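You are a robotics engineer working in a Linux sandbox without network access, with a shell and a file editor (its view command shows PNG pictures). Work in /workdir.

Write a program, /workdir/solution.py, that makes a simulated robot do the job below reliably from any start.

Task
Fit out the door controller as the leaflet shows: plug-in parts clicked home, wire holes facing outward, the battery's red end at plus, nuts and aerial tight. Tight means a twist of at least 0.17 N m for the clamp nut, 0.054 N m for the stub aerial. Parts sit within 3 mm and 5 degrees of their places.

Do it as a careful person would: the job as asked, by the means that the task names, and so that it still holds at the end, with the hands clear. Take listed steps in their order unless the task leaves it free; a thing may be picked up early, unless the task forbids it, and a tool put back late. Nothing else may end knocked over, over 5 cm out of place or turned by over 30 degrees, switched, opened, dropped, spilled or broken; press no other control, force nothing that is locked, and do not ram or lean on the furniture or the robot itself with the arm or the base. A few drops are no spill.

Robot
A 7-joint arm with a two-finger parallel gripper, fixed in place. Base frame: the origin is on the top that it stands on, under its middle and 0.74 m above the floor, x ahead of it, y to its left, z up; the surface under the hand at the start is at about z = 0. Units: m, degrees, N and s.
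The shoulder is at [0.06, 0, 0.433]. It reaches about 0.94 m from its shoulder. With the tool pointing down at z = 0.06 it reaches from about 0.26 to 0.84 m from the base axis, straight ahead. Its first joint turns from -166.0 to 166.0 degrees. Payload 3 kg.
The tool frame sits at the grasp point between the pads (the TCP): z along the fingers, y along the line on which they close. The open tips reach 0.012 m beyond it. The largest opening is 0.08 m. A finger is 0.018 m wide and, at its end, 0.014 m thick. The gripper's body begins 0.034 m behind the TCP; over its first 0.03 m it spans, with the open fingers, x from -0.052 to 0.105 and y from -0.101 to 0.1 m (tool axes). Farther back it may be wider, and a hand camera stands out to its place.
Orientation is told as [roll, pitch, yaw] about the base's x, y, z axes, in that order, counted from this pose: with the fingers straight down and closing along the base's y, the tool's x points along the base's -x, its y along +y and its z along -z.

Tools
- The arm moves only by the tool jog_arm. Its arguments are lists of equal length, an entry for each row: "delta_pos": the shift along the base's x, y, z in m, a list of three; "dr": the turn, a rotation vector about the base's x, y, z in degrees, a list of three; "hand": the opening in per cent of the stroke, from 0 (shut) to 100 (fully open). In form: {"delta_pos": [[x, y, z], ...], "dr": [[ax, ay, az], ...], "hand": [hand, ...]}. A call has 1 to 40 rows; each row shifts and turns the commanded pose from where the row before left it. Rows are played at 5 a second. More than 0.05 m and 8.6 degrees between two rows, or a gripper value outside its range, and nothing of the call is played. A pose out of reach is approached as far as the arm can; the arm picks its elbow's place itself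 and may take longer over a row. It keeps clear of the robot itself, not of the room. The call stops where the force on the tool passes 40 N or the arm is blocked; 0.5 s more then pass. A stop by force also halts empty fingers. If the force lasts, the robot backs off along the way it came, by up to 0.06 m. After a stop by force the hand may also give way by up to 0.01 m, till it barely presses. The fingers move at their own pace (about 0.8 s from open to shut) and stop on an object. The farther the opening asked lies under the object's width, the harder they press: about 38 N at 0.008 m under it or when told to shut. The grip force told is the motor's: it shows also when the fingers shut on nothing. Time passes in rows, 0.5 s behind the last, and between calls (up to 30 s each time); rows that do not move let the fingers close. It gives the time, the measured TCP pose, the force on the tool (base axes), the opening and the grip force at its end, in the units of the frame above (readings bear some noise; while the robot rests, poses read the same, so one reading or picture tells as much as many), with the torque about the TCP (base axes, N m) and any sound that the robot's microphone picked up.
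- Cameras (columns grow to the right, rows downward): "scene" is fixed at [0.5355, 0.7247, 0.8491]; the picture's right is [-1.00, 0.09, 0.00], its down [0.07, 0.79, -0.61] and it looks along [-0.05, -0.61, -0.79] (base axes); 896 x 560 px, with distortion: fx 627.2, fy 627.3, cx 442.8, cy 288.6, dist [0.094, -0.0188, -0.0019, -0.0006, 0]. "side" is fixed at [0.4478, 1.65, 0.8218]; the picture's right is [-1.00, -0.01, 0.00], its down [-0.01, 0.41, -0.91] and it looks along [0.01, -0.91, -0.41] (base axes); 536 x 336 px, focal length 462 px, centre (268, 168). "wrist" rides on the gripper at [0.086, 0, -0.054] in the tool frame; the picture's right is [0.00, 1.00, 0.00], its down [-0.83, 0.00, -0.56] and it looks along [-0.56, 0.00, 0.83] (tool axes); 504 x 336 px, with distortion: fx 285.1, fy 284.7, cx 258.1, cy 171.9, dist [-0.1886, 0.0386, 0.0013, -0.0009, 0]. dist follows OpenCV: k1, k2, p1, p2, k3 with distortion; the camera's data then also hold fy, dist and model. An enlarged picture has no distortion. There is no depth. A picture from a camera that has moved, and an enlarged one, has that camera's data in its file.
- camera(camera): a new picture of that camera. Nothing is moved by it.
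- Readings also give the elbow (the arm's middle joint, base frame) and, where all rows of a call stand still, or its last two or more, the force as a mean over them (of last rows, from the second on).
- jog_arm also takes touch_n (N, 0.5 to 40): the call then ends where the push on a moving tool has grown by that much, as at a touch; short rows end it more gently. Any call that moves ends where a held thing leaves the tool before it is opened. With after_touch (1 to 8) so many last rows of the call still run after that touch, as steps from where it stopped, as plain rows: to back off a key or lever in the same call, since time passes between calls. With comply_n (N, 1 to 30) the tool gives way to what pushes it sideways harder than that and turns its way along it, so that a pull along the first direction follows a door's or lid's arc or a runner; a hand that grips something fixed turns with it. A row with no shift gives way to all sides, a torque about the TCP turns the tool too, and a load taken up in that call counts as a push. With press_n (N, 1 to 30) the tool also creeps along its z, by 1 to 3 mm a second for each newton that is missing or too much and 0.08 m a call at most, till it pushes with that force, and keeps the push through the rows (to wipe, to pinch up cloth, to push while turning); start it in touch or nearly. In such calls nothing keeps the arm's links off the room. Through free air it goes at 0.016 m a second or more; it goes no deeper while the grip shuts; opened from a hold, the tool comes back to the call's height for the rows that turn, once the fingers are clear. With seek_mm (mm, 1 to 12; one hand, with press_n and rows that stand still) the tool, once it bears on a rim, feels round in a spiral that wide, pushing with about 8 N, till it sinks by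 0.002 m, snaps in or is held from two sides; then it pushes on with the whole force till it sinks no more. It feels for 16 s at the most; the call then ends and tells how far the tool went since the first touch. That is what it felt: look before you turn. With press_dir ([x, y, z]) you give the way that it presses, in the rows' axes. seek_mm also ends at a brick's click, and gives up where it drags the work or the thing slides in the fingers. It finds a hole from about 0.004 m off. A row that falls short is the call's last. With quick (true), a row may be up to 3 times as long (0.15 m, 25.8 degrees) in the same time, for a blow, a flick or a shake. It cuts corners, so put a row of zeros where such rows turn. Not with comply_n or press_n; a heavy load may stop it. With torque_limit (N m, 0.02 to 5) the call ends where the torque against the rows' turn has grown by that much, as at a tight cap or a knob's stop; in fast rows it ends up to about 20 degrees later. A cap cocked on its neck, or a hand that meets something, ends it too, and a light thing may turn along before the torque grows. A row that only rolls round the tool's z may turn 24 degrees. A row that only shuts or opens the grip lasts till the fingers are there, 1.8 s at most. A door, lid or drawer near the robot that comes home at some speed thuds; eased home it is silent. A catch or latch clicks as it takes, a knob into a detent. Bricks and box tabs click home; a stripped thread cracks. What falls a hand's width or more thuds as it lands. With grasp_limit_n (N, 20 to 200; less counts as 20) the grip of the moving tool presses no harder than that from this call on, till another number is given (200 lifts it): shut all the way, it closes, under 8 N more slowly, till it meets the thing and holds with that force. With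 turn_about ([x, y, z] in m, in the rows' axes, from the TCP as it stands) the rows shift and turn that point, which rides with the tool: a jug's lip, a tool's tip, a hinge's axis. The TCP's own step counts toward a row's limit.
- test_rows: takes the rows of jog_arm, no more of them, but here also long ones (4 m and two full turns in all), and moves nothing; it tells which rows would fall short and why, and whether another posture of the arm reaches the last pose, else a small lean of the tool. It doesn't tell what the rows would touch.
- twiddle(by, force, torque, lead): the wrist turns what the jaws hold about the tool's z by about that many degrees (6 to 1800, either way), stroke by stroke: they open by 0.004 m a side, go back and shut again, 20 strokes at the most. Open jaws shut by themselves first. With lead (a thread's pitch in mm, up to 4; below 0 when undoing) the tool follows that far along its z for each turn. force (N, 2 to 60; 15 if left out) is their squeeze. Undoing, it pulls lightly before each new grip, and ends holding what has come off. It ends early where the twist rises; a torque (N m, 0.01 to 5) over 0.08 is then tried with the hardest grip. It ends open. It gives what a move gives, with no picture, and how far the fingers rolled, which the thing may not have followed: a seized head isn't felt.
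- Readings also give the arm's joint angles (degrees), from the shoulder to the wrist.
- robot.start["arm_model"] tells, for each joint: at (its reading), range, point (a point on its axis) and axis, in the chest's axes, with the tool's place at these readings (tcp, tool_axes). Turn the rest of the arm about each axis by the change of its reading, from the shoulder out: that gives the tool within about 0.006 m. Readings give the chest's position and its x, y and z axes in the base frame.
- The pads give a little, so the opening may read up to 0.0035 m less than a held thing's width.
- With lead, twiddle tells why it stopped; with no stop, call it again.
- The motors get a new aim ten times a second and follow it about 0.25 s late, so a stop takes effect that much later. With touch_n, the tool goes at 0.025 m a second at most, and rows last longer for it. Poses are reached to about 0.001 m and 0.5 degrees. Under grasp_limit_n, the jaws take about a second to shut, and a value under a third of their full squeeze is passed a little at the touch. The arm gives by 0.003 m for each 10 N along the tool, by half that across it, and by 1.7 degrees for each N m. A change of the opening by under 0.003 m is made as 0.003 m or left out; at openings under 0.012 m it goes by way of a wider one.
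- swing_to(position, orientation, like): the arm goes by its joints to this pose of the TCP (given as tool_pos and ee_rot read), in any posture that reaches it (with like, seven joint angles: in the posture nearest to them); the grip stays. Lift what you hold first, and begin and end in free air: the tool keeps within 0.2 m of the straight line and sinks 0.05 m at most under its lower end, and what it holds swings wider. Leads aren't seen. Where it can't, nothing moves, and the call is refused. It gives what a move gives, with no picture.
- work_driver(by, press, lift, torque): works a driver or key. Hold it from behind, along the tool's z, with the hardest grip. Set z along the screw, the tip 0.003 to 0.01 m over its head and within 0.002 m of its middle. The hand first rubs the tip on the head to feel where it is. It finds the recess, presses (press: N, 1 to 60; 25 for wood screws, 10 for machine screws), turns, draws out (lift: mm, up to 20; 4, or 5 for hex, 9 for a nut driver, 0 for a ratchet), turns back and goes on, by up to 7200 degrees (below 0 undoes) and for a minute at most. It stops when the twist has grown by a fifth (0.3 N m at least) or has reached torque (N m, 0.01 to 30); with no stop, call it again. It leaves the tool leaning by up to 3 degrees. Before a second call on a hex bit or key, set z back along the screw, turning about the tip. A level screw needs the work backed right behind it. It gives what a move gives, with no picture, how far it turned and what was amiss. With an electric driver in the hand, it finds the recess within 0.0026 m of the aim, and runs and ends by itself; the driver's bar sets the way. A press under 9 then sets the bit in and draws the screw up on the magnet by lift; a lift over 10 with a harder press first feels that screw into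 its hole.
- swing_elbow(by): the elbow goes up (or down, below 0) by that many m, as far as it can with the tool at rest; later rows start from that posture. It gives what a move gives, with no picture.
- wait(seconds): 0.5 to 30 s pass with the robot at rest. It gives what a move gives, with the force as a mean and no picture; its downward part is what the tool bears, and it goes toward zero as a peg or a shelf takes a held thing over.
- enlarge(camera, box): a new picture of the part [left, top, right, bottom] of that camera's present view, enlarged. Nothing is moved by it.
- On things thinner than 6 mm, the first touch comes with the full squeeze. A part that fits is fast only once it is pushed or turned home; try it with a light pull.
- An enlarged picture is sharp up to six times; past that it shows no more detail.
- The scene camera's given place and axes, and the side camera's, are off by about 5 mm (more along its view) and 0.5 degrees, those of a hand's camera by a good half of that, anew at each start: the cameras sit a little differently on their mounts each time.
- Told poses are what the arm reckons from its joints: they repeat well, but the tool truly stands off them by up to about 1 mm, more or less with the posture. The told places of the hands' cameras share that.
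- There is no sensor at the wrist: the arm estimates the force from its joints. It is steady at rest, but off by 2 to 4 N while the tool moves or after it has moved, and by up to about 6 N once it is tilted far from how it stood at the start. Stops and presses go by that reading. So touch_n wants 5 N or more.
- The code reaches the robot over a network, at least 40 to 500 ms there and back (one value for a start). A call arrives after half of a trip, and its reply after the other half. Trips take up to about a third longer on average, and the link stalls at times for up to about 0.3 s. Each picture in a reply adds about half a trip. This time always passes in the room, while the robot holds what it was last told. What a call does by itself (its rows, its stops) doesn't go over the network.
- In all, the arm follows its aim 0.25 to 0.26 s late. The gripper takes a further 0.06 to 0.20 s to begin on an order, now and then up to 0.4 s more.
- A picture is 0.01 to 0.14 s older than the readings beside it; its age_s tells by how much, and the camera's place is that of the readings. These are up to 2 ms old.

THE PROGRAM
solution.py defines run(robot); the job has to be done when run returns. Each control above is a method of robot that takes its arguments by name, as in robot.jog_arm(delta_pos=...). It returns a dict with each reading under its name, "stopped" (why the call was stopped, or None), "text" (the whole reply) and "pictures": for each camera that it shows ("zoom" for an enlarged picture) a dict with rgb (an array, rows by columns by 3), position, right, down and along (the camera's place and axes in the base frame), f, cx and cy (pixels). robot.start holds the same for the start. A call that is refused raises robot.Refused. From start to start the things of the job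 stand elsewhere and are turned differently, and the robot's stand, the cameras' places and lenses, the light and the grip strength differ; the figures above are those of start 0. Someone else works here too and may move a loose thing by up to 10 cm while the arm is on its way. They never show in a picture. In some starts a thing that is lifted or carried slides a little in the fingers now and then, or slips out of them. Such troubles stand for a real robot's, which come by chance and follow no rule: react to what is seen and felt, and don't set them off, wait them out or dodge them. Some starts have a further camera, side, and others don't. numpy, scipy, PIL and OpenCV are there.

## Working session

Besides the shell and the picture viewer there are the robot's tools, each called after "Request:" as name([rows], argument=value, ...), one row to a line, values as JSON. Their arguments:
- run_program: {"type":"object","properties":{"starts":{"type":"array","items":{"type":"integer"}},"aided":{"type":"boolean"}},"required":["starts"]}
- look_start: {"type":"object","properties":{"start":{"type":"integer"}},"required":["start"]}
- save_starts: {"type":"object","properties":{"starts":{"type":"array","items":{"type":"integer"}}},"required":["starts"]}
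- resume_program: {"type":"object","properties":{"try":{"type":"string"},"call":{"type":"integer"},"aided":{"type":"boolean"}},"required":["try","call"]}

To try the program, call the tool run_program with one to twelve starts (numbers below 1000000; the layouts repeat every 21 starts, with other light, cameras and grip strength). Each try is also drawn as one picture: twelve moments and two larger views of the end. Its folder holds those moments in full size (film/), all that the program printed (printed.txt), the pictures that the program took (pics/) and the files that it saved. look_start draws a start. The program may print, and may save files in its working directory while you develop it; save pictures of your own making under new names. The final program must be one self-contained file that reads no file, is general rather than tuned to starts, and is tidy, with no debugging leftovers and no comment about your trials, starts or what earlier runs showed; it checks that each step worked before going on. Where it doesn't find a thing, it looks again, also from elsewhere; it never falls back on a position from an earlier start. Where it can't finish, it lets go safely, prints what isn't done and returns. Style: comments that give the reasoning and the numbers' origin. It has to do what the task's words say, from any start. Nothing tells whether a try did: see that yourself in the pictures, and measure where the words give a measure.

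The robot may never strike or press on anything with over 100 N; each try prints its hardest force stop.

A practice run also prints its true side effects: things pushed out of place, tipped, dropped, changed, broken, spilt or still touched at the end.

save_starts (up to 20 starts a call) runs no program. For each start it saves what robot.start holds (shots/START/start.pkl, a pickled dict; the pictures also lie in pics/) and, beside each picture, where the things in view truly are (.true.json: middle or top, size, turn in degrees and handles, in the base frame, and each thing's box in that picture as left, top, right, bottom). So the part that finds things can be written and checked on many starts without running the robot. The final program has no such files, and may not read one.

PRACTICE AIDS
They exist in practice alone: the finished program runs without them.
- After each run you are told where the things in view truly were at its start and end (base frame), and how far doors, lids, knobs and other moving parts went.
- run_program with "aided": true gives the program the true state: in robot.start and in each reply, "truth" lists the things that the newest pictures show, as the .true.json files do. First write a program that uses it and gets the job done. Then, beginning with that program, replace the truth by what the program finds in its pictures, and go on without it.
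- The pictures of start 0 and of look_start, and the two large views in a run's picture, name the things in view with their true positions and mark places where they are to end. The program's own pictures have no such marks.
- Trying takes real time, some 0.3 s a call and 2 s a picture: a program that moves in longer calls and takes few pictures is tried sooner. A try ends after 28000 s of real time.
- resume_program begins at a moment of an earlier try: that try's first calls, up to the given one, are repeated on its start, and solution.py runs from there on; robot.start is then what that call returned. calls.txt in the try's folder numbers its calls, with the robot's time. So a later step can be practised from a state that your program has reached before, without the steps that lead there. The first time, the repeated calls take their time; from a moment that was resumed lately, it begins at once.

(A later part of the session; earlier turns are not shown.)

```bash
cd /workdir && cat src/j_bench.py src/i_table.py
```

```text
# ---------------------------------------------------------------- knowing where everything is

# How far a nut or the aerial has been screwed on.
OFF, LOOSE, SNUG, TIGHT = range(4)


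class Part:
    """One part of the job: its seat in the board's frame, and its pose T if that is known, else the place to look first."""

    def __init__(self, kind, seat, entry):
        self.kind, self.seat, self.entry = kind, pose(np.array(seat) * MM), entry * MM
        self.T, self.last, self.screwed, self.fitted = None, None, OFF, False

    def lose(self, point):
        self.T, self.last = None, point

    @property
    def middle(self):
        return apply(self.T, self.kind.shape.middle)


class Bench:
    """Finds the board, trues the camera on the chassis, and keeps track of the parts."""

    # Free moves keep 20 mm over this height, and so pass over any small part, wherever it may have been moved to.
    LID = 0.028

    def __init__(self, arm):
        self.arm, self.parts = arm, [Part(*step) for step in STEPS]
        self.board, wide = find_board(arm)
        self.leaflet, self.white = find_leaflet(wide, self.board), whiteness(wide, self.board)
        self.bare = Room(arm.joints, self.board[:3, 3], self.fixed())
        self.table, self.heap = table_and_clutter(wide, self.white, self.board, self.bare)
        views = self.survey(self.bare.with_things((), 0.16))
        self.map_clutter(wide + views)
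        self.true_up()
        for view in wide + views:
            view.T = view.told @ arm.correction
        self.leaflet, self.white = find_leaflet(wide + views, self.board), whiteness(views, self.board)
        self.bare = Room(arm.joints, self.board[:3, 3], self.fixed())
        self.map_clutter(wide + views)
        self.glances = self.glance(views)

    def fixed(self):
        return [(BOARD, self.board), (CHASSIS, self.board), (LEAFLET, self.leaflet), (PEDESTAL, pose())]

    def others(self, but=()):
        return [(part.kind.shape, part.T) for part in self.parts if part.T is not None and part not in but]

    def room(self, but=(), lid=0.0):
        return self.cluttered.with_things(self.others(but), lid)

    def transit(self, but=()):
        """The room for free moves; while a tall part is missing, it may stand anywhere."""
        tall = [BOARD_TOP * MM + part.kind.shape.size[2] for part in self.parts if part.T is None and part not in but]
        return self.room(but, max([self.LID] + tall))

    def on_plan(self, plan, points):
        """The values of a plan at points of the table."""
        cell = ((apply(inv(self.board), points) - CELLS[0, 0])[..., :2] / CELL).round().astype(int)
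        return plan[cell[..., 1].clip(0, plan.shape[0] - 1), cell[..., 0].clip(0, plan.shape[1] - 1)]

    def map_clutter(self, views):
        self.table, self.heap = table_and_clutter(views, self.white, self.board, self.bare)
        self.furnish()

    def furnish(self):
        heap = self.on_plan(heaped(self.heap) * ndimage.binary_dilation(self.table, disc(0.06)), self.bare.spots(2))
        self.cluttered = self.bare.with_things(())
        self.cluttered.heights[:] = np.maximum(self.bare.heights, np.kron(heap / Room.UNIT, np.ones((2, 2))))

    def glance(self, views):
        return [Glance(view, self.white, self.board, self.fixed(), self.bare) for view in views]

    def survey(self, room, shift=0.0):
        """Pictures of the table, taken until the part of it round the board has been seen about twice."""
        grid = apply(self.board, CELLS)
        wanted = (np.abs(CELLS[..., 0]) < 0.52) & (np.abs(CELLS[..., 1] + 0.02) < 0.27) & (self.heap == 0) & (self.bare.height(grid, 8) < 0.016)
        need, views = 1.0 * wanted, []
        for _ in range(9):
            pull = cv2.GaussianBlur(need, (0, 0), 0.07 / CELL) * wanted
            if pull.max() < 0.06:
                break
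            target = grid.reshape(-1, 3)[pull.argmax()] + shift * self.board[:3, 0]
            if self.arm.look_at(room, target, 0.4, steepest=20) or self.arm.look_at(room, target, 0.4):
                views += self.arm.quarters()
                need = np.maximum(need - np.minimum(np.max([sight(view, grid, self.bare) for view in views[-4:]], 0), 0.7), 0)
            need *= 1 - 0.6 * (np.linalg.norm(grid - target, axis=-1) < 0.1)
        return views

    def true_up(self):
        """Looks at the chassis from all round, which gives its pose and the camera's to some tenths of a mm."""
        arm, room, stations = self.arm, self.transit(), []
        middle = apply(self.board, [-0.02, 0, 0.02])

        def note():
            stations.append((arm.q, [arm.photo(apply(self.board, [x, 0, 0.02]), 0.06) for x in (-0.085, 0.01, 0.095)]))

        for _ in range(7):
            earlier = [Z] + [views[0].eye - middle for _, views in stations[-4:]]
            if (arm.look_at(room, middle, 0.24, earlier, 30, rolls=[views[0].T[:3, 0] for _, views in stations[-1:]])
                    or arm.look_at(room, middle, 0.24, earlier[-1:], 18)):
                note()
        # While only the last joint turns, the arm's own error stays the same, and the camera circles the tool's true axis.
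        found, cost = room.reach(pose(middle + Z * 0.11) @ np.array([pose(R=spin(2, yaw) @ DOWN) for yaw in range(0, 360, 15)]))
        circles = np.where(np.arange(7) < 6, found[np.isfinite(cost), None], np.array([[-165], [-45], [75]]))
        for q in circles[(cost[np.isfinite(cost)] + (room.arm_gap(circles) < 0.01).sum(1)).argmin()] if len(circles) else ():
            if arm.travel(room, arm.joints.chain(q)[0], q):
                note()
        if len(stations) < 3:
            raise Trouble('the chassis cannot be seen from enough sides')
        self.board, arm.correction = calibrate(self.board, stations, arm.correction, arm.joints)

    def check_board(self):
        """Looks whether the board, which lies loose, has been pushed, and if so follows it with all that is on it."""
        arm, old, room = self.arm, self.board, self.transit()
        # The studs, with their nuts 0.09 m high, may now stand anywhere.
        middle, room.lid = apply(old, [0, 0, 0.02]), max(room.lid, 0.09)
        if not (arm.look_at(room, middle, 0.36, steepest=20) or arm.look_at(room, middle, 0.36)):
            return
        view, flat = arm.photo(middle, 0.15), np.diag([0.01, 0.01, MM, 0.001, 0.001, 0.05]) ** 2
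        aboard = [part for part in self.parts if part.T is not None and self.bare.height(part.middle) > 0]

        def settled(guess):
            things = [(part.kind.shape, guess @ inv(old) @ part.T) for part in aboard]
            T = refine(CHASSIS, guess, [view], (2, 2, 1.4, 1.4, 1, 1, 0.7, 0.5), (guess, np.linalg.inv(flat)), things)[0]
            length, shown = agreement(CHASSIS, T, view, 0.5, things)
            return shown / max(length, MM), level(shifted(T, Z * (old - T)[2, 3]))

        guess = match_board([view], old, 1.5 * MM, (0.15, 0.09), 0.11, np.arange(-12, 12.1, 0.5))[0]
        (near, here), (far, there) = settled(old), settled(guess)
        share, new = (far, there) if far > near + 0.1 else (near, here)
        # The arm's own error alone makes up to 1.5 mm at the chassis' corners.
        if share > 0.2 and np.linalg.norm(apply(new, CHASSIS.corners) - apply(old, CHASSIS.corners), axis=1).max() > 0.0025:
            for part in aboard:
                part.T = new @ inv(old) @ part.T
            self.table, self.heap = (self.on_plan(plan, apply(new, CELLS)) for plan in (self.table, self.heap))
            self.board = new
            self.bare = Room(arm.joints, new[:3, 3], self.fixed())
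            self.furnish()

    def as_seen(self, T, shape, views, blockers):
        """A pose on the board or the chassis, moved to where views from the arm's present posture show that shape."""
        # What the arm reckons of its pose is off by up to 1 mm, differently in each posture.
        prior = self.board, belief(0.7, 0.15, 0.15)
        return refine(shape, self.board, views, (1.2, 1, 0.8, 0.6, 0.4, 0.3, 0.3, 0.25), prior, blockers)[0] @ inv(self.board) @ T

    def nest(self, part):
        """The pose of the nest that the part stands in, or None."""
        nests = [self.board @ pose(np.array([x, y, BOARD_TOP]) * MM) for kind, x, y, *_ in NESTS if kind is part.kind]
        return next((T for T in nests if apart(T, part.T)[0] < 0.004 and turned_apart(part.kind, T, part.T) < 12), None)

    def levels(self, point):
        """The heights on which a part near a point may rest."""
        near = self.bare.height(point + np.array(list(itertools.product(np.arange(-20, 21, 4), np.arange(-20, 21, 4), [0]))) * MM)
        low, high = near.min(), min(near.max(), 0.028)
        return np.linspace(low, high, int(np.ceil(max(high - low, 0) / 0.005)) + 1)

    def resting(self, part, point):
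        """About where a part's middle is if it lies under or over a point."""
        return np.r_[point[:2], self.levels(point).mean() + part.kind.shape.size.min() / 2]

    def study(self, part, point, reach, rivals=(), seat=None):
        """Looks at a place from two to four sides. Tells whether the part is there, and then notes how it lies.

        rivals are other kinds of part that might be taken for it. With a seat, it is looked for standing in that.
        """
        arm, kind, room, views = self.arm, part.kind, self.transit([part]), []
        things, part.T = self.fixed() + self.others([part]), None
        # The part itself may be standing on end.
        room.lid = max(room.lid, point[2] + kind.shape.size.max() / 2 - 0.02)

        def guesses(sort):
            if seat is None:
                return lying_near(sort, point, self.levels(point), reach)
            return [seat], np.outer(np.arange(0, part.entry, 1.5 * MM), Z)

        # Pale paint looks much like the board.
        least_paint = -0.15 if kind.pale or kind is CARD else 0.25
        for count in (2, 3, 4):
            while len(views) < count:
                earlier = [view.eye - point for view in views]
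                if not (arm.look_at(room, point, 0.22, earlier, 40) or arm.look_at(room, point, 0.25, earlier, 12)):
                    break
                views.append(arm.photo(point, 1.3 * kind.shape.radius + reach))
            if not views:
                return False
            T, score, lead, (edges, paint) = interpret(kind, views, self.white, things, *guesses(kind))
            # A part shows half or more of its edges. Glare or a mirrored colour can spoil its paint, which more edges make up for.
            margin = edges - 0.42 + min((paint - least_paint) / 3 - 0.02, 0)
            if margin > 0.08 and lead > 20 * len(views) or len(views) < count or margin < -0.12:
                break
            point = apply(T, kind.shape.middle)
        if margin > 0 and all(interpret(rival, views, self.white, things, *guesses(rival))[1] < score for rival in rivals):
            part.T = T
        return part.T is not None

    def off_seat(self, part):
        """How far a part is beside its seat and above it (m), and turned from it (degrees)."""
        seat = self.board @ part.seat
        offset = part.middle - apply(seat, part.kind.shape.middle)
        angle = np.degrees(np.arccos(min(part.T[2, 2], 1))) if part.kind.same is ALL_ROUND else turned_apart(part.kind, part.T, seat)
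        return np.hypot(*offset[:2]), offset[2], angle

    def likely(self, part):
        """Where a part can lie. Past the table's rim the floor shows, and rims of cloth look like many things."""
        height = self.bare.height(apply(self.board, CELLS))
        possible = ndimage.binary_erosion(self.table, disc(0.04)) & (self.heap < 0.02) & (height < 0.09)
        # Glare on the circuit board looks like pale paint, and a part that has not been handled is hardly there.
        doubt = np.where((height > 0.019) & (part.last is None), 0.2, 1)
        return possible * doubt * np.where(ndimage.binary_dilation(self.heap > 0, disc(0.03)), 0.5, 1)

    def search(self, part, glances, tries):
        """Studies the places in the glances that look most like the part."""
        grid = apply(self.board, CELLS)
        plan = trace(part.kind, glances, self.others([part]), self.likely(part))
        # A nest hides the outline of a pale part that stands in it, so there any sign counts double.
        for kind, x, y, *_ in NESTS:
            plan *= 1 + (kind is part.kind) * (np.hypot(CELLS[..., 0] - x * MM, CELLS[..., 1] - y * MM) < 0.01)
        alike = {RED_FUSE, PURPLE_FUSE} if part.kind in (RED_FUSE, PURPLE_FUSE) else {GREY_PLUG, RADIO, CLAMP} if part.kind.pale else set()
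        rivals = alike & {other.kind for other in self.parts if not other.fitted} - {part.kind}
        for _ in range(tries):
            if plan.max() < 0.03:
                break
            point = self.resting(part, grid.reshape(-1, 3)[plan.argmax()])
            if self.study(part, point, 0.015 if part.kind is not AERIAL else 0.027, rivals):
                return True
            plan *= np.linalg.norm((grid - point)[..., :2], axis=-1) > 0.012 + 0.4 * part.kind.shape.radius
        return False

    def take_stock(self):
        """Finds the parts, the gaudy and the big ones first: each one found makes the others easier to tell."""
        order = [BLUE_PLUG, GREEN_PLUG, PURPLE_FUSE, RELAY, ORANGE_PLUG, BATTERY, RED_FUSE, NUT, CARD, CLAMP, RADIO, AERIAL, GREY_PLUG]
        for tries in (2, 5):
            for part in sorted(self.parts, key=lambda part: order.index(part.kind)):
                if part.T is None:
                    self.search(part, self.glances, tries)

    def look_over(self, point):
        """Glances at the table round a point, from above."""
        self.arm.jaws(STROKE)
        there = self.arm.look_at(self.transit(), point, 0.36, steepest=20) or self.arm.look_at(self.transit(), point, 0.36)
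        return self.glance(self.arm.quarters()) if there else []

    def note_cloth(self, point, glances):
        """Maps the cloth round a point anew, after it has been moved."""
        seen = table_and_clutter([glance.view for glance in glances], self.white, self.board, self.bare)[1]
        cloth = np.where(np.linalg.norm(apply(self.board, CELLS) - point, axis=-1) < 0.09, seen, self.heap) > 0
        self.heap = CELL * cv2.distanceTransform(cloth.astype(np.uint8), cv2.DIST_L2, 5)
        self.furnish()

    def find_again(self, part):
        """Finds a part: in its seat if it was last near that, then round its last place, then anywhere on the table."""
        seat = self.board @ part.seat
        middle = apply(seat, part.kind.shape.middle)
        if part.last is not None:
            if np.linalg.norm((part.last - middle)[:2]) < 0.04 and self.study(part, middle, 0.008, seat=seat):
                return True
            point = self.resting(part, part.last)
            if self.search(part, self.look_over(point), 3) or self.study(part, point, 0.025):
                return True
        return any(self.search(part, self.glance(self.survey(self.transit(), shift)), 6) for shift in (0.0, 0.06))

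    def avoid(self, point):
        """Keeps away from a place where the hand met something that is not known."""
        self.cluttered.stamp(box(0, 0, 30, 30, 0, point[2] / MM, 'dark'), pose(point * [1, 1, 0]))

    def open_spots(self, room, near, count=3):
        """Level, bare places with much room round them, in easy reach and not far from a point."""
        spots = room.spots(5)
        z = spots[..., 2].astype(np.float32)
        level = ndimage.maximum_filter(z, 13) - ndimage.minimum_filter(z, 13) < MM
        score = room.ease(spots) - 0.06 * np.linalg.norm(spots - near, axis=-1)
        score[~(level & (z < 0.009) & self.on_plan(ndimage.binary_erosion(self.table, disc(0.14)), spots))] = -9
        chosen = []
        for _ in range(count):
            chosen.append(spots.reshape(-1, 3)[score.argmax()])
            score[np.linalg.norm(spots - chosen[-1], axis=-1) < 0.09] = -9
        return chosen


# ---------------------------------------------------------------- the table from above

CELL = 3 * MM
# The cells of the plan in the board's frame, at about half the height of a part that lies on the table.
CELLS = np.stack([*np.meshgrid(np.arange(-220, 220) * CELL, np.arange(-160, 140) * CELL), np.full((300, 440), 0.012)], -1)


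def disc(diameter):
    return cv2.getStructuringElement(cv2.MORPH_ELLIPSE, (int(diameter / CELL) | 1,) * 2)


def sight(view, grid, room):
    """How well a view shows each cell: best from straight above, not at all behind the fingers or something tall."""
    coarse = room.in_sight(view.eye, grid[2::4, 2::4]).astype(np.uint8)
    free = cv2.resize(cv2.erode(coarse, None), grid.shape[1::-1], interpolation=cv2.INTER_NEAREST)
    return (unit(view.eye - grid)[..., 2] ** 4 * free * sample(view, uncovered(view), grid) * view.shows(grid, 4)).astype(np.float32)


def table_and_clutter(views, white, board, room):
    """The cells of the table top, and how far each cell lies inside the rim of loose cloth or another big coloured thing."""
    grid = apply(board, CELLS * [1, 1, 0])
    weight, mat, plain = np.full(grid.shape[:2], 1e-9), 0, 0
    for view in views:
        share = sight(view, grid, room)
        shade = shades(sample(view, cv2.GaussianBlur(view.rgb, (0, 0), 1.5), grid) / white)
        green = (misfit(shade, 'mat') < 2.5) & (shade[..., 2] > 0.06)
        weight, mat, plain = weight + share, mat + share * green, plain + share * (green | (np.hypot(shade[..., 1], shade[..., 2]) < 0.16))
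    mat = cv2.morphologyEx((mat > 0.5 * weight).astype(np.uint8), cv2.MORPH_OPEN, disc(0.03))
    table = cv2.fillConvexPoly(np.zeros_like(mat), cv2.convexHull(cv2.findNonZero(mat)), 1)
    # No part is wide enough to hold a disc of 45 mm; the circuit board is green but known.
    coloured = (plain < 0.15 * weight) & (weight > 1e-6) & (room.height(grid, 8) < 0.015)
    heap = cv2.morphologyEx(cv2.morphologyEx(coloured.astype(np.uint8), cv2.MORPH_CLOSE, disc(0.01)), cv2.MORPH_OPEN, disc(0.045))
    return cv2.erode(table, disc(0.02)) > 0, CELL * cv2.distanceTransform(heap, cv2.DIST_L2, 5)


def heaped(inside):
    """The height of cloth: domes as high as half their width, with sides no steeper than 2 to 1, and 0.16 m at most."""
    domes = [r ** 2 - (CELL * ndimage.distance_transform_edt(inside < r)) ** 2 for r in np.arange(0.01, min(inside.max(), 0.16), 0.005)]
    return np.minimum(2 * inside, np.sqrt(np.max([0 * inside] + domes, 0)))


def strange_edges(view, things):
    """An image that marks the edges which none of the known things explains."""
    scale = view.f / view.eye[2] * MM
    known = 1 - uncovered(view)
    for shape, T in things:
        if shape in (BOARD, CHASSIS):
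            # The second piece is the label or the circuit board, whose print is no news.
            cv2.fillConvexPoly(known, outline(view, apply(T, shape.pieces[1].corners)), 1, shift=4)
            for piece in shape.pieces:
                for a, b in view.project(apply(T, piece.edges)).clip(-9000, 9000).astype(int).tolist():
                    cv2.line(known, a, b, 1)
        else:
            cv2.fillConvexPoly(known, outline(view, apply(T, shape.corners)), 1, shift=4)
    u, v = view.edges[0].round().astype(int).T
    image = np.zeros(known.shape, np.float32)
    image[v, u] = view.edges[2] * scale * (cv2.dilate(known, np.ones((2 * int(2.5 * scale) + 1,) * 2, np.uint8))[v, u] == 0)
    return cv2.GaussianBlur(image, (0, 0), 1.5 * scale)


class Glance:
    """What a view shows on the cells of the plan, set against the things that never move."""

    def __init__(self, view, white, board, things, room):
        grid = apply(board, CELLS)
        grid[..., 2] = np.maximum(grid[..., 2], np.minimum(room.height(grid), 0.03))
        share = sight(view, grid, room)
        self.view, self.cells = view, np.nonzero(share)
        self.pixels = tuple(view.project(grid[self.cells]).round().astype(np.int16).T[::-1])
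        shade, ground = backdrop(view, white, things, 2.5 * MM * view.f / view.eye[2])
        self.share, self.shade, self.ground = share[self.cells], shade[self.pixels], ground[self.pixels]
        # The folds of coloured cloth are edges too, but of no part.
        self.edges = strange_edges(view, things)[self.pixels] * (np.abs(self.shade[:, 1]) < 0.16)


def trace(kind, glances, others, likely):
    """A plan of how much each cell looks like a part of this kind, leaving out the other parts that are known.

    likely weighs the cells by whether a part can lie there at all.
    """
    total, weight = np.zeros(CELLS.shape[:2]), np.full(CELLS.shape[:2], 0.02)
    for glance in glances:
        view = glance.view
        covered = np.zeros(view.rgb.shape[:2], np.uint8)
        for shape, T in others:
            cv2.fillConvexPoly(covered, outline(view, apply(T, shape.middle + (shape.corners - shape.middle) * (1 + 0.009 / shape.size))), 1, shift=4)
        # Grey, white and black parts hardly stand out from the board and its shadows, so their edges have to count too.
        found = np.maximum(likeness(glance.shade, glance.ground, kind.paint), 0) + 4 * kind.pale * glance.edges
        total[glance.cells] += glance.share * found * (1 - covered[glance.pixels])
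        weight[glance.cells] += glance.share
    # A spot of the part's size counts, a wide patch such as a cloth does not.
    size, mean = 0.4 * kind.shape.radius / CELL, likely * total / weight
    return cv2.GaussianBlur(mean, (0, 0), size) - cv2.GaussianBlur(mean, (0, 0), 2.5 * size)


def peeping(glances):
    """A plan of how much each cell looks like bare metal with no mat near it, as where a part peeps out of cloth."""
    metal, mat, weight = np.zeros(CELLS.shape[:2]), np.zeros(CELLS.shape[:2]), np.full(CELLS.shape[:2], 0.02)
    for glance in glances:
        (light, red, green), on_mat = glance.shade.T, misfit(glance.shade, 'mat') < 3
        metal[glance.cells] += glance.share * ((np.hypot(red, green) < 0.12) & (light > -0.7) & ~on_mat)
        mat[glance.cells] += glance.share * on_mat
        weight[glance.cells] += glance.share
    # Along a cloth's rim its colour and the mat's blend to grey.
    return cv2.GaussianBlur(metal / weight, (0, 0), 1) * (1 - cv2.dilate(mat / weight, disc(0.012)))


def find_leaflet(views, board):
    """The leaflet stands behind the board, facing it; its outline in the views tells just where."""
    flat = np.diag(np.array([0.03, 0.03, 1e-4, 1e-3, 1e-3, 0.07]) ** -2.0)
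    fits = []
    for x in (-0.04, 0, 0.04):
        guess = board @ pose((x, 0.19, 0))
        T = refine(LEAFLET, guess, views, (12, 12, 9, 9, 6, 6, 4, 4, 3, 3, 2, 2), (guess, flat))[0]
        fits.append((sum(agreement(LEAFLET, T, view, 2.0)[1] for view in views), x, T))
    return max(fits)[2]
```

```bash
cd /workdir && cat src/k_plan.py
```

```text
# ---------------------------------------------------------------- choosing grasps

# The pad's face in the tool's x and z: its middle and half its size.
PAD_MIDDLE, PAD_HALF = 3 * MM, 8.75 * MM
# How much wider than the part the jaws stand: to take it, and to let go of it between neighbours.
TAKING, LEAVING = 0.008, 0.004
STEEPEST = 62  # degrees; with more lean the hand would meet the table before the fingers do


class Grasps:
    """All ways to hold a kind of part: TCP poses in its frame, turned in steps of 5 degrees about the closing axis."""

    def __init__(self, kind):
        rows = []
        for group, ((axis, block), sign, angle) in enumerate(itertools.product(kind.grips, (1, -1), range(0, 360, 5))):
            size, centre = np.r_[block[:2], block[3] - block[2]] * MM, Z * np.mean(block[2:]) * MM
            up = X if axis[2] else Z
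            side, along = np.cross(up, axis), turn(axis, angle) @ -up
            R = np.c_[np.cross(sign * axis, along), sign * axis, along]
            extents = abs(size @ side), size @ up
            face = np.array([u * extents[0] * side + v * extents[1] * up for u, v in itertools.product(np.linspace(-0.45, 0.45, 10), repeat=2)])
            # The pads may sit off the face's middle, towards the hand, to keep the finger tips off the ground.
            offsets = []
            for direction, extent in zip((side, up), extents):
                steps = np.arange(0, extent / 2 + 1.4 * PAD_HALF, np.clip(extent / 7, MM, 6 * MM))
                square = abs(along @ direction) < 0.2
                offsets.append(np.outer(np.r_[steps, -steps[1:]] if square else -np.sign(along @ direction) * steps, direction))
            pads = (offsets[0][:, None] + offsets[1]).reshape(-1, 3)
            touched = (np.abs((face - pads[:, None]) @ R[:, ::2]) < PAD_HALF).all(-1)
            area = extents[0] * extents[1] / (170 * MM ** 2)
            share = np.minimum(touched.mean(1) * max(area, 1), 1)
            # A grip far from the middle lets the part's weight, or the push into its seat, turn it between the pads.
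            lever = touched @ face / np.maximum(touched.sum(1), 1)[:, None]
            lever = np.abs(lever @ side) + 0.3 * np.abs(lever @ up)
            palm = (kind.shape.corners @ along).min() - (centre + pads) @ along + PAD_MIDDLE > -0.028
            cost = 0.8 * (1 - share) ** 2 + 25 * lever + 0.3 * max(1 - area, 0)
            for k in np.flatnonzero((share > 0.2) & palm):
                rows.append((pose(centre + pads[k] - PAD_MIDDLE * along, R), size @ axis, group, cost[k]))
        self.T, self.width, self.group, self.cost = (np.array(column) for column in zip(*rows))


grasps = functools.cache(Grasps)


def spread(width, slack):
    """The opening round a part. Under 12 mm the jaws would go by way of a wider one."""
    return max(width + slack, 0.013)


def crowding(room, T, width, opening, shut_room=None):
    """A cost for each TCP pose: zero with plenty of room round hand and fingers, infinite where they would touch."""
    cost = np.full(len(T), np.inf)
    i = np.flatnonzero(room.gap(T, np.vstack([fingers(opening, FINGER.corners), HAND_OUTLINE]), 1) > 0.0007)
    i = i[room.gap(T[i], fingers(opening, FINGER_SKIN), 1) > 0.0007]
    i = i[(shut_room or room).gap(T[i], fingers(width, FINGER_SKIN[FINGER_SKIN[:, 1] < 3 * MM]), 0) > 0.0005]
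    body = room.gap(T[i], HAND_SKIN, 5)
    i, body = i[body > 0.0025], body[body > 0.0025]
    tips = room.gap(T[i], fingers(opening, FINGER_SKIN[FINGER_SKIN[:, 2] > -0.012]), 3)
    cost[i] = 0.3 * np.clip(1 - tips / 0.003, 0, 1) + 0.5 * np.clip(1 - body / 0.012, 0, 1) ** 2
    return cost


def fit(room, ways, T, slack, allowed=True, shut_room=None, reach=True):
    """The cost of each grasp on a part at T (one pose, or one for each grasp)."""
    hands = T @ ways.T
    cost = np.full(len(hands), np.inf, np.float32)
    usable = allowed & (hands[:, 2, 2] < -np.cos(np.radians(STEEPEST))) & (np.abs(hands[:, 2, 1]) < 0.4)
    for width in np.unique(ways.width[usable]):
        i = np.flatnonzero(usable & (ways.width == width))
        cost[i] = crowding(room, hands[i], width, spread(width, slack), shut_room)
    i = np.flatnonzero(np.isfinite(cost))
    if reach and len(i):
        # Grasps of one attitude lie within a few mm of each other, so the arm is tried for the farthest of them.
        i = i[np.argsort(-np.linalg.norm(hands[i, :3, 3] - room.joints.shoulder, axis=1))]
        _, first, member = np.unique(ways.group[i], return_index=True, return_inverse=True)
        cost[i] += room.reach(hands[i[first]])[1][member]
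    return cost


def tipped(kind, ways, T, degrees):
    """For each grasp, the part's pose when it is set down short of T by a tilt that spares the hand as much lean."""
    hands = T @ ways.T
    axes = hands[:, :3, 1] * np.sign(hands[:, 2, :1])
    poses = np.tile(T, (len(hands), 1, 1))
    poses[:, :3, :3] = Rotation.from_rotvec(np.radians(degrees) * axes).as_matrix() @ T[:3, :3]
    poses[:, :3, 3] = apply(T, kind.shape.middle) - poses[:, :3, :3] @ kind.shape.middle
    return grounded(kind.shape, poses, apply(T, kind.shape.corners)[:, 2].min())


class Stage:
    """A way to lay a part down on open ground, and what each grasp costs there to put it and to take it."""

    # A part that is let go up to 10 degrees short of its rest falls into it; the narrowest, a plug's nose, tips at 14.
    TILTS = np.array([0, 5, 10])

    def __init__(self, kind, T, guess=None):
        self.kind, self.T, self.sure = kind, T, False
        if guess:
            self.put, self.take = guess.put, guess.take

    def work_out(self, room, allowed=True, reach=True):
        ways = grasps(self.kind)
        self.take = fit(room, ways, self.T, TAKING, allowed, reach=reach)
        leaning = allowed & ((self.T @ ways.T)[:, 2, 2] > -0.87)
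        puts = [self.take] + [fit(room, ways, tipped(self.kind, ways, self.T, tilt), TAKING, leaning, reach=reach) + 0.003 * tilt ** 2 for tilt in self.TILTS[1:]]
        self.put, self.tilt, self.sure = np.min(puts, 0), self.TILTS[np.argmin(puts, 0)], reach
        if not reach:
            # Until the arm has been tried on it, a stage is taken to cost a little more than a good one does.
            self.put, self.take = self.put + 0.3, self.take + 0.3
        return self


@functools.cache
def open_stages(kind):
    """The part's rests on an empty table. A fuse or card on its blades is no rest."""
    empty = Room(None, (0, 0))
    rests = [up for up in kind.rests if up[2] < 1 or kind not in (RED_FUSE, PURPLE_FUSE, CARD)]
    return [Stage(kind, grounded(kind.shape, pose(-upright(up) @ kind.shape.middle, upright(up)), 0)).work_out(empty, reach=False) for up in rests]


def stages_for(kind, room, board, spots):
    """The ways to lay a part down for a new grasp: at the open spots, and for the card across the wide nests."""
    stages = [Stage(kind, pose(spot, turn(Z, yaw)) @ stage.T, stage) for spot in spots for yaw in range(0, 360, 30) for stage in open_stages(kind)]
    # Flat on the table, the card is too low for pads that lean far enough to stand it up. Its chips, 19.6 mm up, bridge a nest.
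    for (_, x, y, _, width, top), yaw in itertools.product(NESTS if kind is CARD else (), (90, -90)):
        if width > 10:
            T = board @ pose(np.array([x, y, top + 2.6]) * MM, turn(Z, yaw) @ upright(Y)) @ pose(-Z * 19.6 * MM)
            stages.append(Stage(kind, T).work_out(room, reach=False))
    return stages


def variants(kind, T):
    """The poses that describe the same part; for a round one, starting from that with its x level."""
    if kind.same is ALL_ROUND and abs(T[2, 2]) < 0.998:
        T = T @ pose(R=turn(Z, -np.degrees(np.arctan2(T[2, 0], T[2, 1]))))
    return [T @ S for S in kind.same]


def seat_costs(kind, room, seat):
    """The cost of each grasp for the move into the seat, for each of the poses in which the part fits it."""
    ways = grasps(kind)
    lean = np.degrees(np.arccos(np.abs(ways.T[:, 2, 2]).clip(0, 1)))
    if kind.fixing == 'screw':
        # The wrist turns about the tool's own axis, so that has to be the thread's.
        allowed = (lean < 1) & (np.hypot(ways.T[:, 0, 3], ways.T[:, 1, 3]) < 0.1 * MM)
    else:
        allowed = lean < (STEEPEST if kind.fixing == 'click' else 21)
    seats = [seat @ S for S in kind.same]
    return seats, np.array([fit(room, ways, T, LEAVING, allowed) + lean / 70 for T in seats], np.float32)


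# hand is the TCP pose at which the jaws shut, from `opening` to about `width`; grasp is that pose in the part's frame.
# goal is the part's next pose, in its seat if `seats`; it is None where the part is only to be brought into the open.
Move = collections.namedtuple('Move', 'hand width opening grasp goal seats')


def reluctance(hands, shunned):
    """A cost for being like one of the TCP poses that have failed before."""
    return sum((0.7 * (np.abs(hands - hand) < [0.2, 0.2, 0.2, 0.012]).all((1, 2)) for hand in shunned), np.zeros(len(hands)))


def plan(part, room, room_with, seat, stages, shunned, stops_left):
    """The first move of the cheapest way to take a part to its seat, laying it down at most `stops_left` times; or None."""
    kind, ways = part.kind, grasps(part.kind)
    seats, into = seat_costs(kind, room, seat)
    into += [reluctance(T @ ways.T, shunned) for T in seats]
    starts = variants(kind, part.T)
    out = np.array([fit(room_with, ways, T, TAKING, shut_room=room) + reluctance(T @ ways.T, shunned) for T in starts])
    own, seated = (ways.cost + 1).astype(np.float32), into.min(0)
    for _ in range(60):
        put, take = np.array([stage.put for stage in stages]), np.array([stage.take for stage in stages])
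        # held[n][g] is the cost from holding the part by grasp g to its seat with at most n stops, lying[n][k] from stage k.
        held, lying = [seated], []
        for _ in range(stops_left):
            lying.append((take + (own + held[-1])).min(1))
            held.append(np.minimum(seated, (put + lying[-1][:, None]).min(0)))
        total = out + own + held[-1]
        if not np.isfinite(total.min()):
            return None
        start, first = np.unravel_index(total.argmin(), total.shape)
        g, stops = first, []
        for n in reversed(range(stops_left)):
            if held[n + 1][g] >= seated[g]:
                break
            stops.append(stages[(put[:, g] + lying[n]).argmin()])
            g = (stops[-1].take + own + held[n]).argmin()
        doubtful = [stage for stage in stops if not stage.sure]
        if not doubtful:
            goal = tipped(kind, ways, stops[0].T, stops[0].tilt[first])[first] if stops else seats[into[:, first].argmin()]
            width, grasp = ways.width[first], ways.T[first]
            return Move(starts[start] @ grasp, width, spread(width, TAKING), grasp, goal, not stops)
        stage = doubtful[0].work_out(room, np.isfinite(doubtful[0].put))
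        stage.put += reluctance(stage.T @ ways.T, shunned)
    return None


def snatch(part, room, room_with, shunned):
    """A move that only gets a part out of a tight place, the hand turned and tilted in any way that fits in there; or None.

    The pads need not meet its faces squarely: they turn it to themselves, or hold it by two corners.
    """
    shape = part.kind.shape
    rims = [(piece, piece.rim(max(shape.radius / 9, 1.5 * MM))) for piece in shape.pieces]
    # A point on an edge is listed once for each of the faces that meet there.
    faces = [(rim, piece.planes, np.nonzero(np.abs(rim @ piece.planes[:, :3].T + piece.planes[:, 3]) < 0.01 * MM)) for piece, rim in rims]
    points = apply(part.T, np.vstack([rim[i] for rim, _, (i, _) in faces])) - part.middle
    normals = np.vstack([planes[k, :3] for _, planes, (_, k) in faces]) @ part.T[:3, :3].T
    offsets = np.linspace(-1, 1, 13) * max(shape.radius - 0.005, 0.009)
    backs = np.array([-1.5, 0, 1, 2, 3, 4, 5, 6, 7, 8, 9, 10, 12, 14]) * MM + max(points[:, 2].max() - 0.012, 0)
    attitudes = list(itertools.product(range(0, 360, 10), (0, 5, 15, 30, 45, -5, -15, -30), (0, 10, -10, 15, -15, 20, -20)))
    turns, rows = np.array([spin(2, yaw) @ spin(1, lean) @ spin(0, roll) @ DOWN for yaw, lean, roll in attitudes]), []
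    for k, ((_, lean, roll), R) in enumerate(zip(attitudes, turns)):
        # The part's extent between the fingers, for each place of the pads: of all of it, and with the pads' last few mm left out.
        # A face that slopes by over 40 degrees would be squeezed out from between them, and so gives no firm hold.
        sides = np.zeros((3, 2, len(offsets), len(backs)))
        for (n, (rim, tip, square)), (m, s) in itertools.product(enumerate(((-1, -1, 0), (1.5, 1.5, 0.76), (0, 5, 0))), enumerate((1, -1))):
            x, y, z = (points[s * normals @ R[:, 1] >= square] @ R).T
            inside = (np.abs(x - offsets[:, None, None]) < PAD_HALF - rim * MM) & (z + backs[:, None] < PAD_HALF - tip * MM)
            sides[n, m] = np.where(inside, s * y, -1).max(-1, initial=-1)
        width, firm, deep = sides.sum(1).clip(0)
        askew = np.degrees(np.arccos(np.abs(R[:, 1] @ part.T[:3, :3]).max()))
        # Where the part is widest at the pads' very rim, the squeeze tends to drive it out; a long one swings wide as it turns.
        cost = (150 * (width - firm) + 0.5 * (1 - deep / np.maximum(width, MM)) + 20 * (np.abs(offsets)[:, None] + np.abs(backs))
                + askew * shape.radius + abs(lean) / 200 + abs(roll) / 50)
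        i, j = np.nonzero((firm > 0.7 * width) & (firm > 0.004) & (width < 0.06))
        tcp = np.c_[offsets[i], (sides[0, 0] - sides[0, 1])[i, j] / 2, -backs[j] - PAD_MIDDLE]
        rows.append(np.c_[cost[i, j], width[i, j], part.middle + tcp @ R.T, np.full(len(i), k)])
    rows = np.vstack(rows)
    # Dearer moves than this need a poor hold and a strained arm together.
    rows, best, least = rows[rows[:, 0].argsort()], None, 2.5
    for chunk in np.array_split(rows, len(rows) // 6000 + 1):
        hands = np.tile(pose(), (len(chunk), 1, 1))
        hands[:, :3, 3], hands[:, :3, :3] = chunk[:, 2:5], turns[chunk[:, 5].astype(int)]
        own, widths = chunk[:, 0] + reluctance(hands, shunned), np.round(chunk[:, 1] / 0.002) * 0.002
        for width, slack in itertools.product(np.unique(widths[own < least]), (0.016, 0.01, 0.006)):
            i = np.flatnonzero((widths == width) & (own < least))
            cost = own[i] + crowding(room_with, hands[i], 0.7 * width, spread(width, slack), room) + 0.15 * (slack < TAKING)
            i, cost = i[cost < least], cost[cost < least]
            if len(i):
                cost += room.reach(hands[i])[1]
                if cost.min() < least:
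                    hand, least = hands[i[cost.argmin()]], cost.min()
                    best = Move(hand, width, spread(width, slack), inv(part.T) @ hand, None, False)
    return best


# hand is the TCP pose at which one finger's tip touches the part's top, and way the shift that draws it along from there.
Drag = collections.namedtuple('Drag', 'hand opening way')


def drag(part, room, room_with, on_table, shunned):
    """A way to draw a part that cannot be gripped 60 mm further into the open; or None. on_table tells that of points."""
    shape, rows = part.kind.shape, []
    corners = apply(part.T, shape.corners)
    rim = corners[corners[:, 2] > corners[:, 2].max() - 1.5 * MM]
    top = np.r_[rim[:, :2].mean(0), rim[:, 2].max()]
    # The tip goes onto the top's middle, or half way from there to its rim.
    offsets = [0 * Z] + [(rim[(rim @ way).argmax()] - top) * [0.5, 0.5, 0] for way in spin(2, np.arange(45, 360, 90)) @ X]
    # Either finger of the open jaws reaches 47 mm further to one side than the shut jaws do.
    for (opening, side), yaw, lean, roll in itertools.product(((0, 1), (STROKE, 1), (STROKE, -1)), range(0, 360, 5),
                                                              (0, 10, 25, 45, -15), (0, 10, -10, 35, -35)):
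        R = spin(2, yaw) @ spin(1, lean) @ spin(0, roll) @ DOWN
        finger = (FINGER.corners + Y * opening / 2) * [1, side, 1] @ R.T
        tcp = top - finger[finger[:, 2] < finger[:, 2].min() + MM].mean(0)
        rows += [(pose(tcp + offset, R), opening, abs(lean) / 100 + abs(roll) / 70 + 30 * np.linalg.norm(offset)) for offset in offsets]
    hands, openings, own = (np.array(column) for column in zip(*rows))

    def cost(scene, i, shift):
        T, total = pose(shift + 2 * MM * Z) @ hands[i], np.zeros(len(i))
        for opening in (0, STROKE):
            total[openings[i] == opening] = crowding(scene, T[openings[i] == opening], opening, opening)
        for j in np.array_split(np.flatnonzero(np.isfinite(total)), 10):
            total[j] += room.reach(T[j])[1]
        return total

    own += cost(room_with, np.arange(len(hands)), 0 * Z) + reluctance(hands, shunned)
    best, ways = np.argsort(own)[:60], 0.06 * spin(2, np.arange(0, 360, 20)) @ X
    gain = room.ease(top + ways) - room.ease(top)
    for way in ways[np.argsort(-gain)[:(gain > 0).sum()]]:
        path = np.outer(np.arange(1, 7) / 6, way)
        if on_table(top + way) and room.gap(np.array([shifted(part.T, d) for d in path]), shape.skin[0], 2).min() > -1.5 * MM:
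            total = own[best] + np.max([cost(room, best, d) for d in path], 0)
            if np.isfinite(total.min()):
                return Drag(hands[best[total.argmin()]], openings[best[total.argmin()]], way)
    return None


PINCH = 0.04  # the opening from which the jaws gather cloth


def peel(spot, room, solid, inside):
    """A way to fold back the cloth over a spot: the TCP pose of the pinch, and the shift that lays it aside; or None.

    solid is the room without cloth, and inside tells how far points lie inside a cloth's rim.
    """
    bearings = np.arange(0, 360, 5)
    outs = spin(2, bearings) @ X
    # 40 mm away the pads do not catch the part itself.
    sites = (spot + 0.04 * outs) * [1, 1, 0]
    sites[:, 2] = solid.height(sites, 8) + 0.016
    # Lifted by its middle, a flap hangs as a pouch with the part in it. Its free end is where there is the least cloth round about.
    cloth = sum((inside(sites[:, None] + far * outs) > 0).mean(1) for far in (0.02, 0.04, 0.06))
    usable = np.flatnonzero((inside(sites) > 0.004) & (inside(spot + 0.02 * outs) > 0))
    inward = unit(inside(spot + 0.02 * outs) @ outs)
    side, askew, lean = np.array(list(itertools.product((0, 180), (0, 15, -15, 30, -30), (0, 15, -15)))).T
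    for k in usable[np.argsort(cloth[usable])]:
        hands = np.array([pose(sites[k], R) for R in spin(2, bearings[k] + side + askew) @ spin(1, lean) @ DOWN])
        # Nothing may end 50 mm out of its place, and the flap's end falls up to 13 mm further than the hand goes.
        way, cost = 0.03 * unit(0.3 * outs[k] + inward), (np.abs(askew) + np.abs(lean)) / 150
        for T in (hands, pose(way + Z * 0.015) @ hands):
            # The hand may brush the cloth, whose height is only guessed.
            cost += crowding(solid, T, 0, PINCH) + room.reach(T)[1] + 40 * np.maximum(0.005 - room.gap(T, HAND_SKIN, 5), 0)
        if cost.min() < 3.5:
            return hands[cost.argmin()], way
    return None
```

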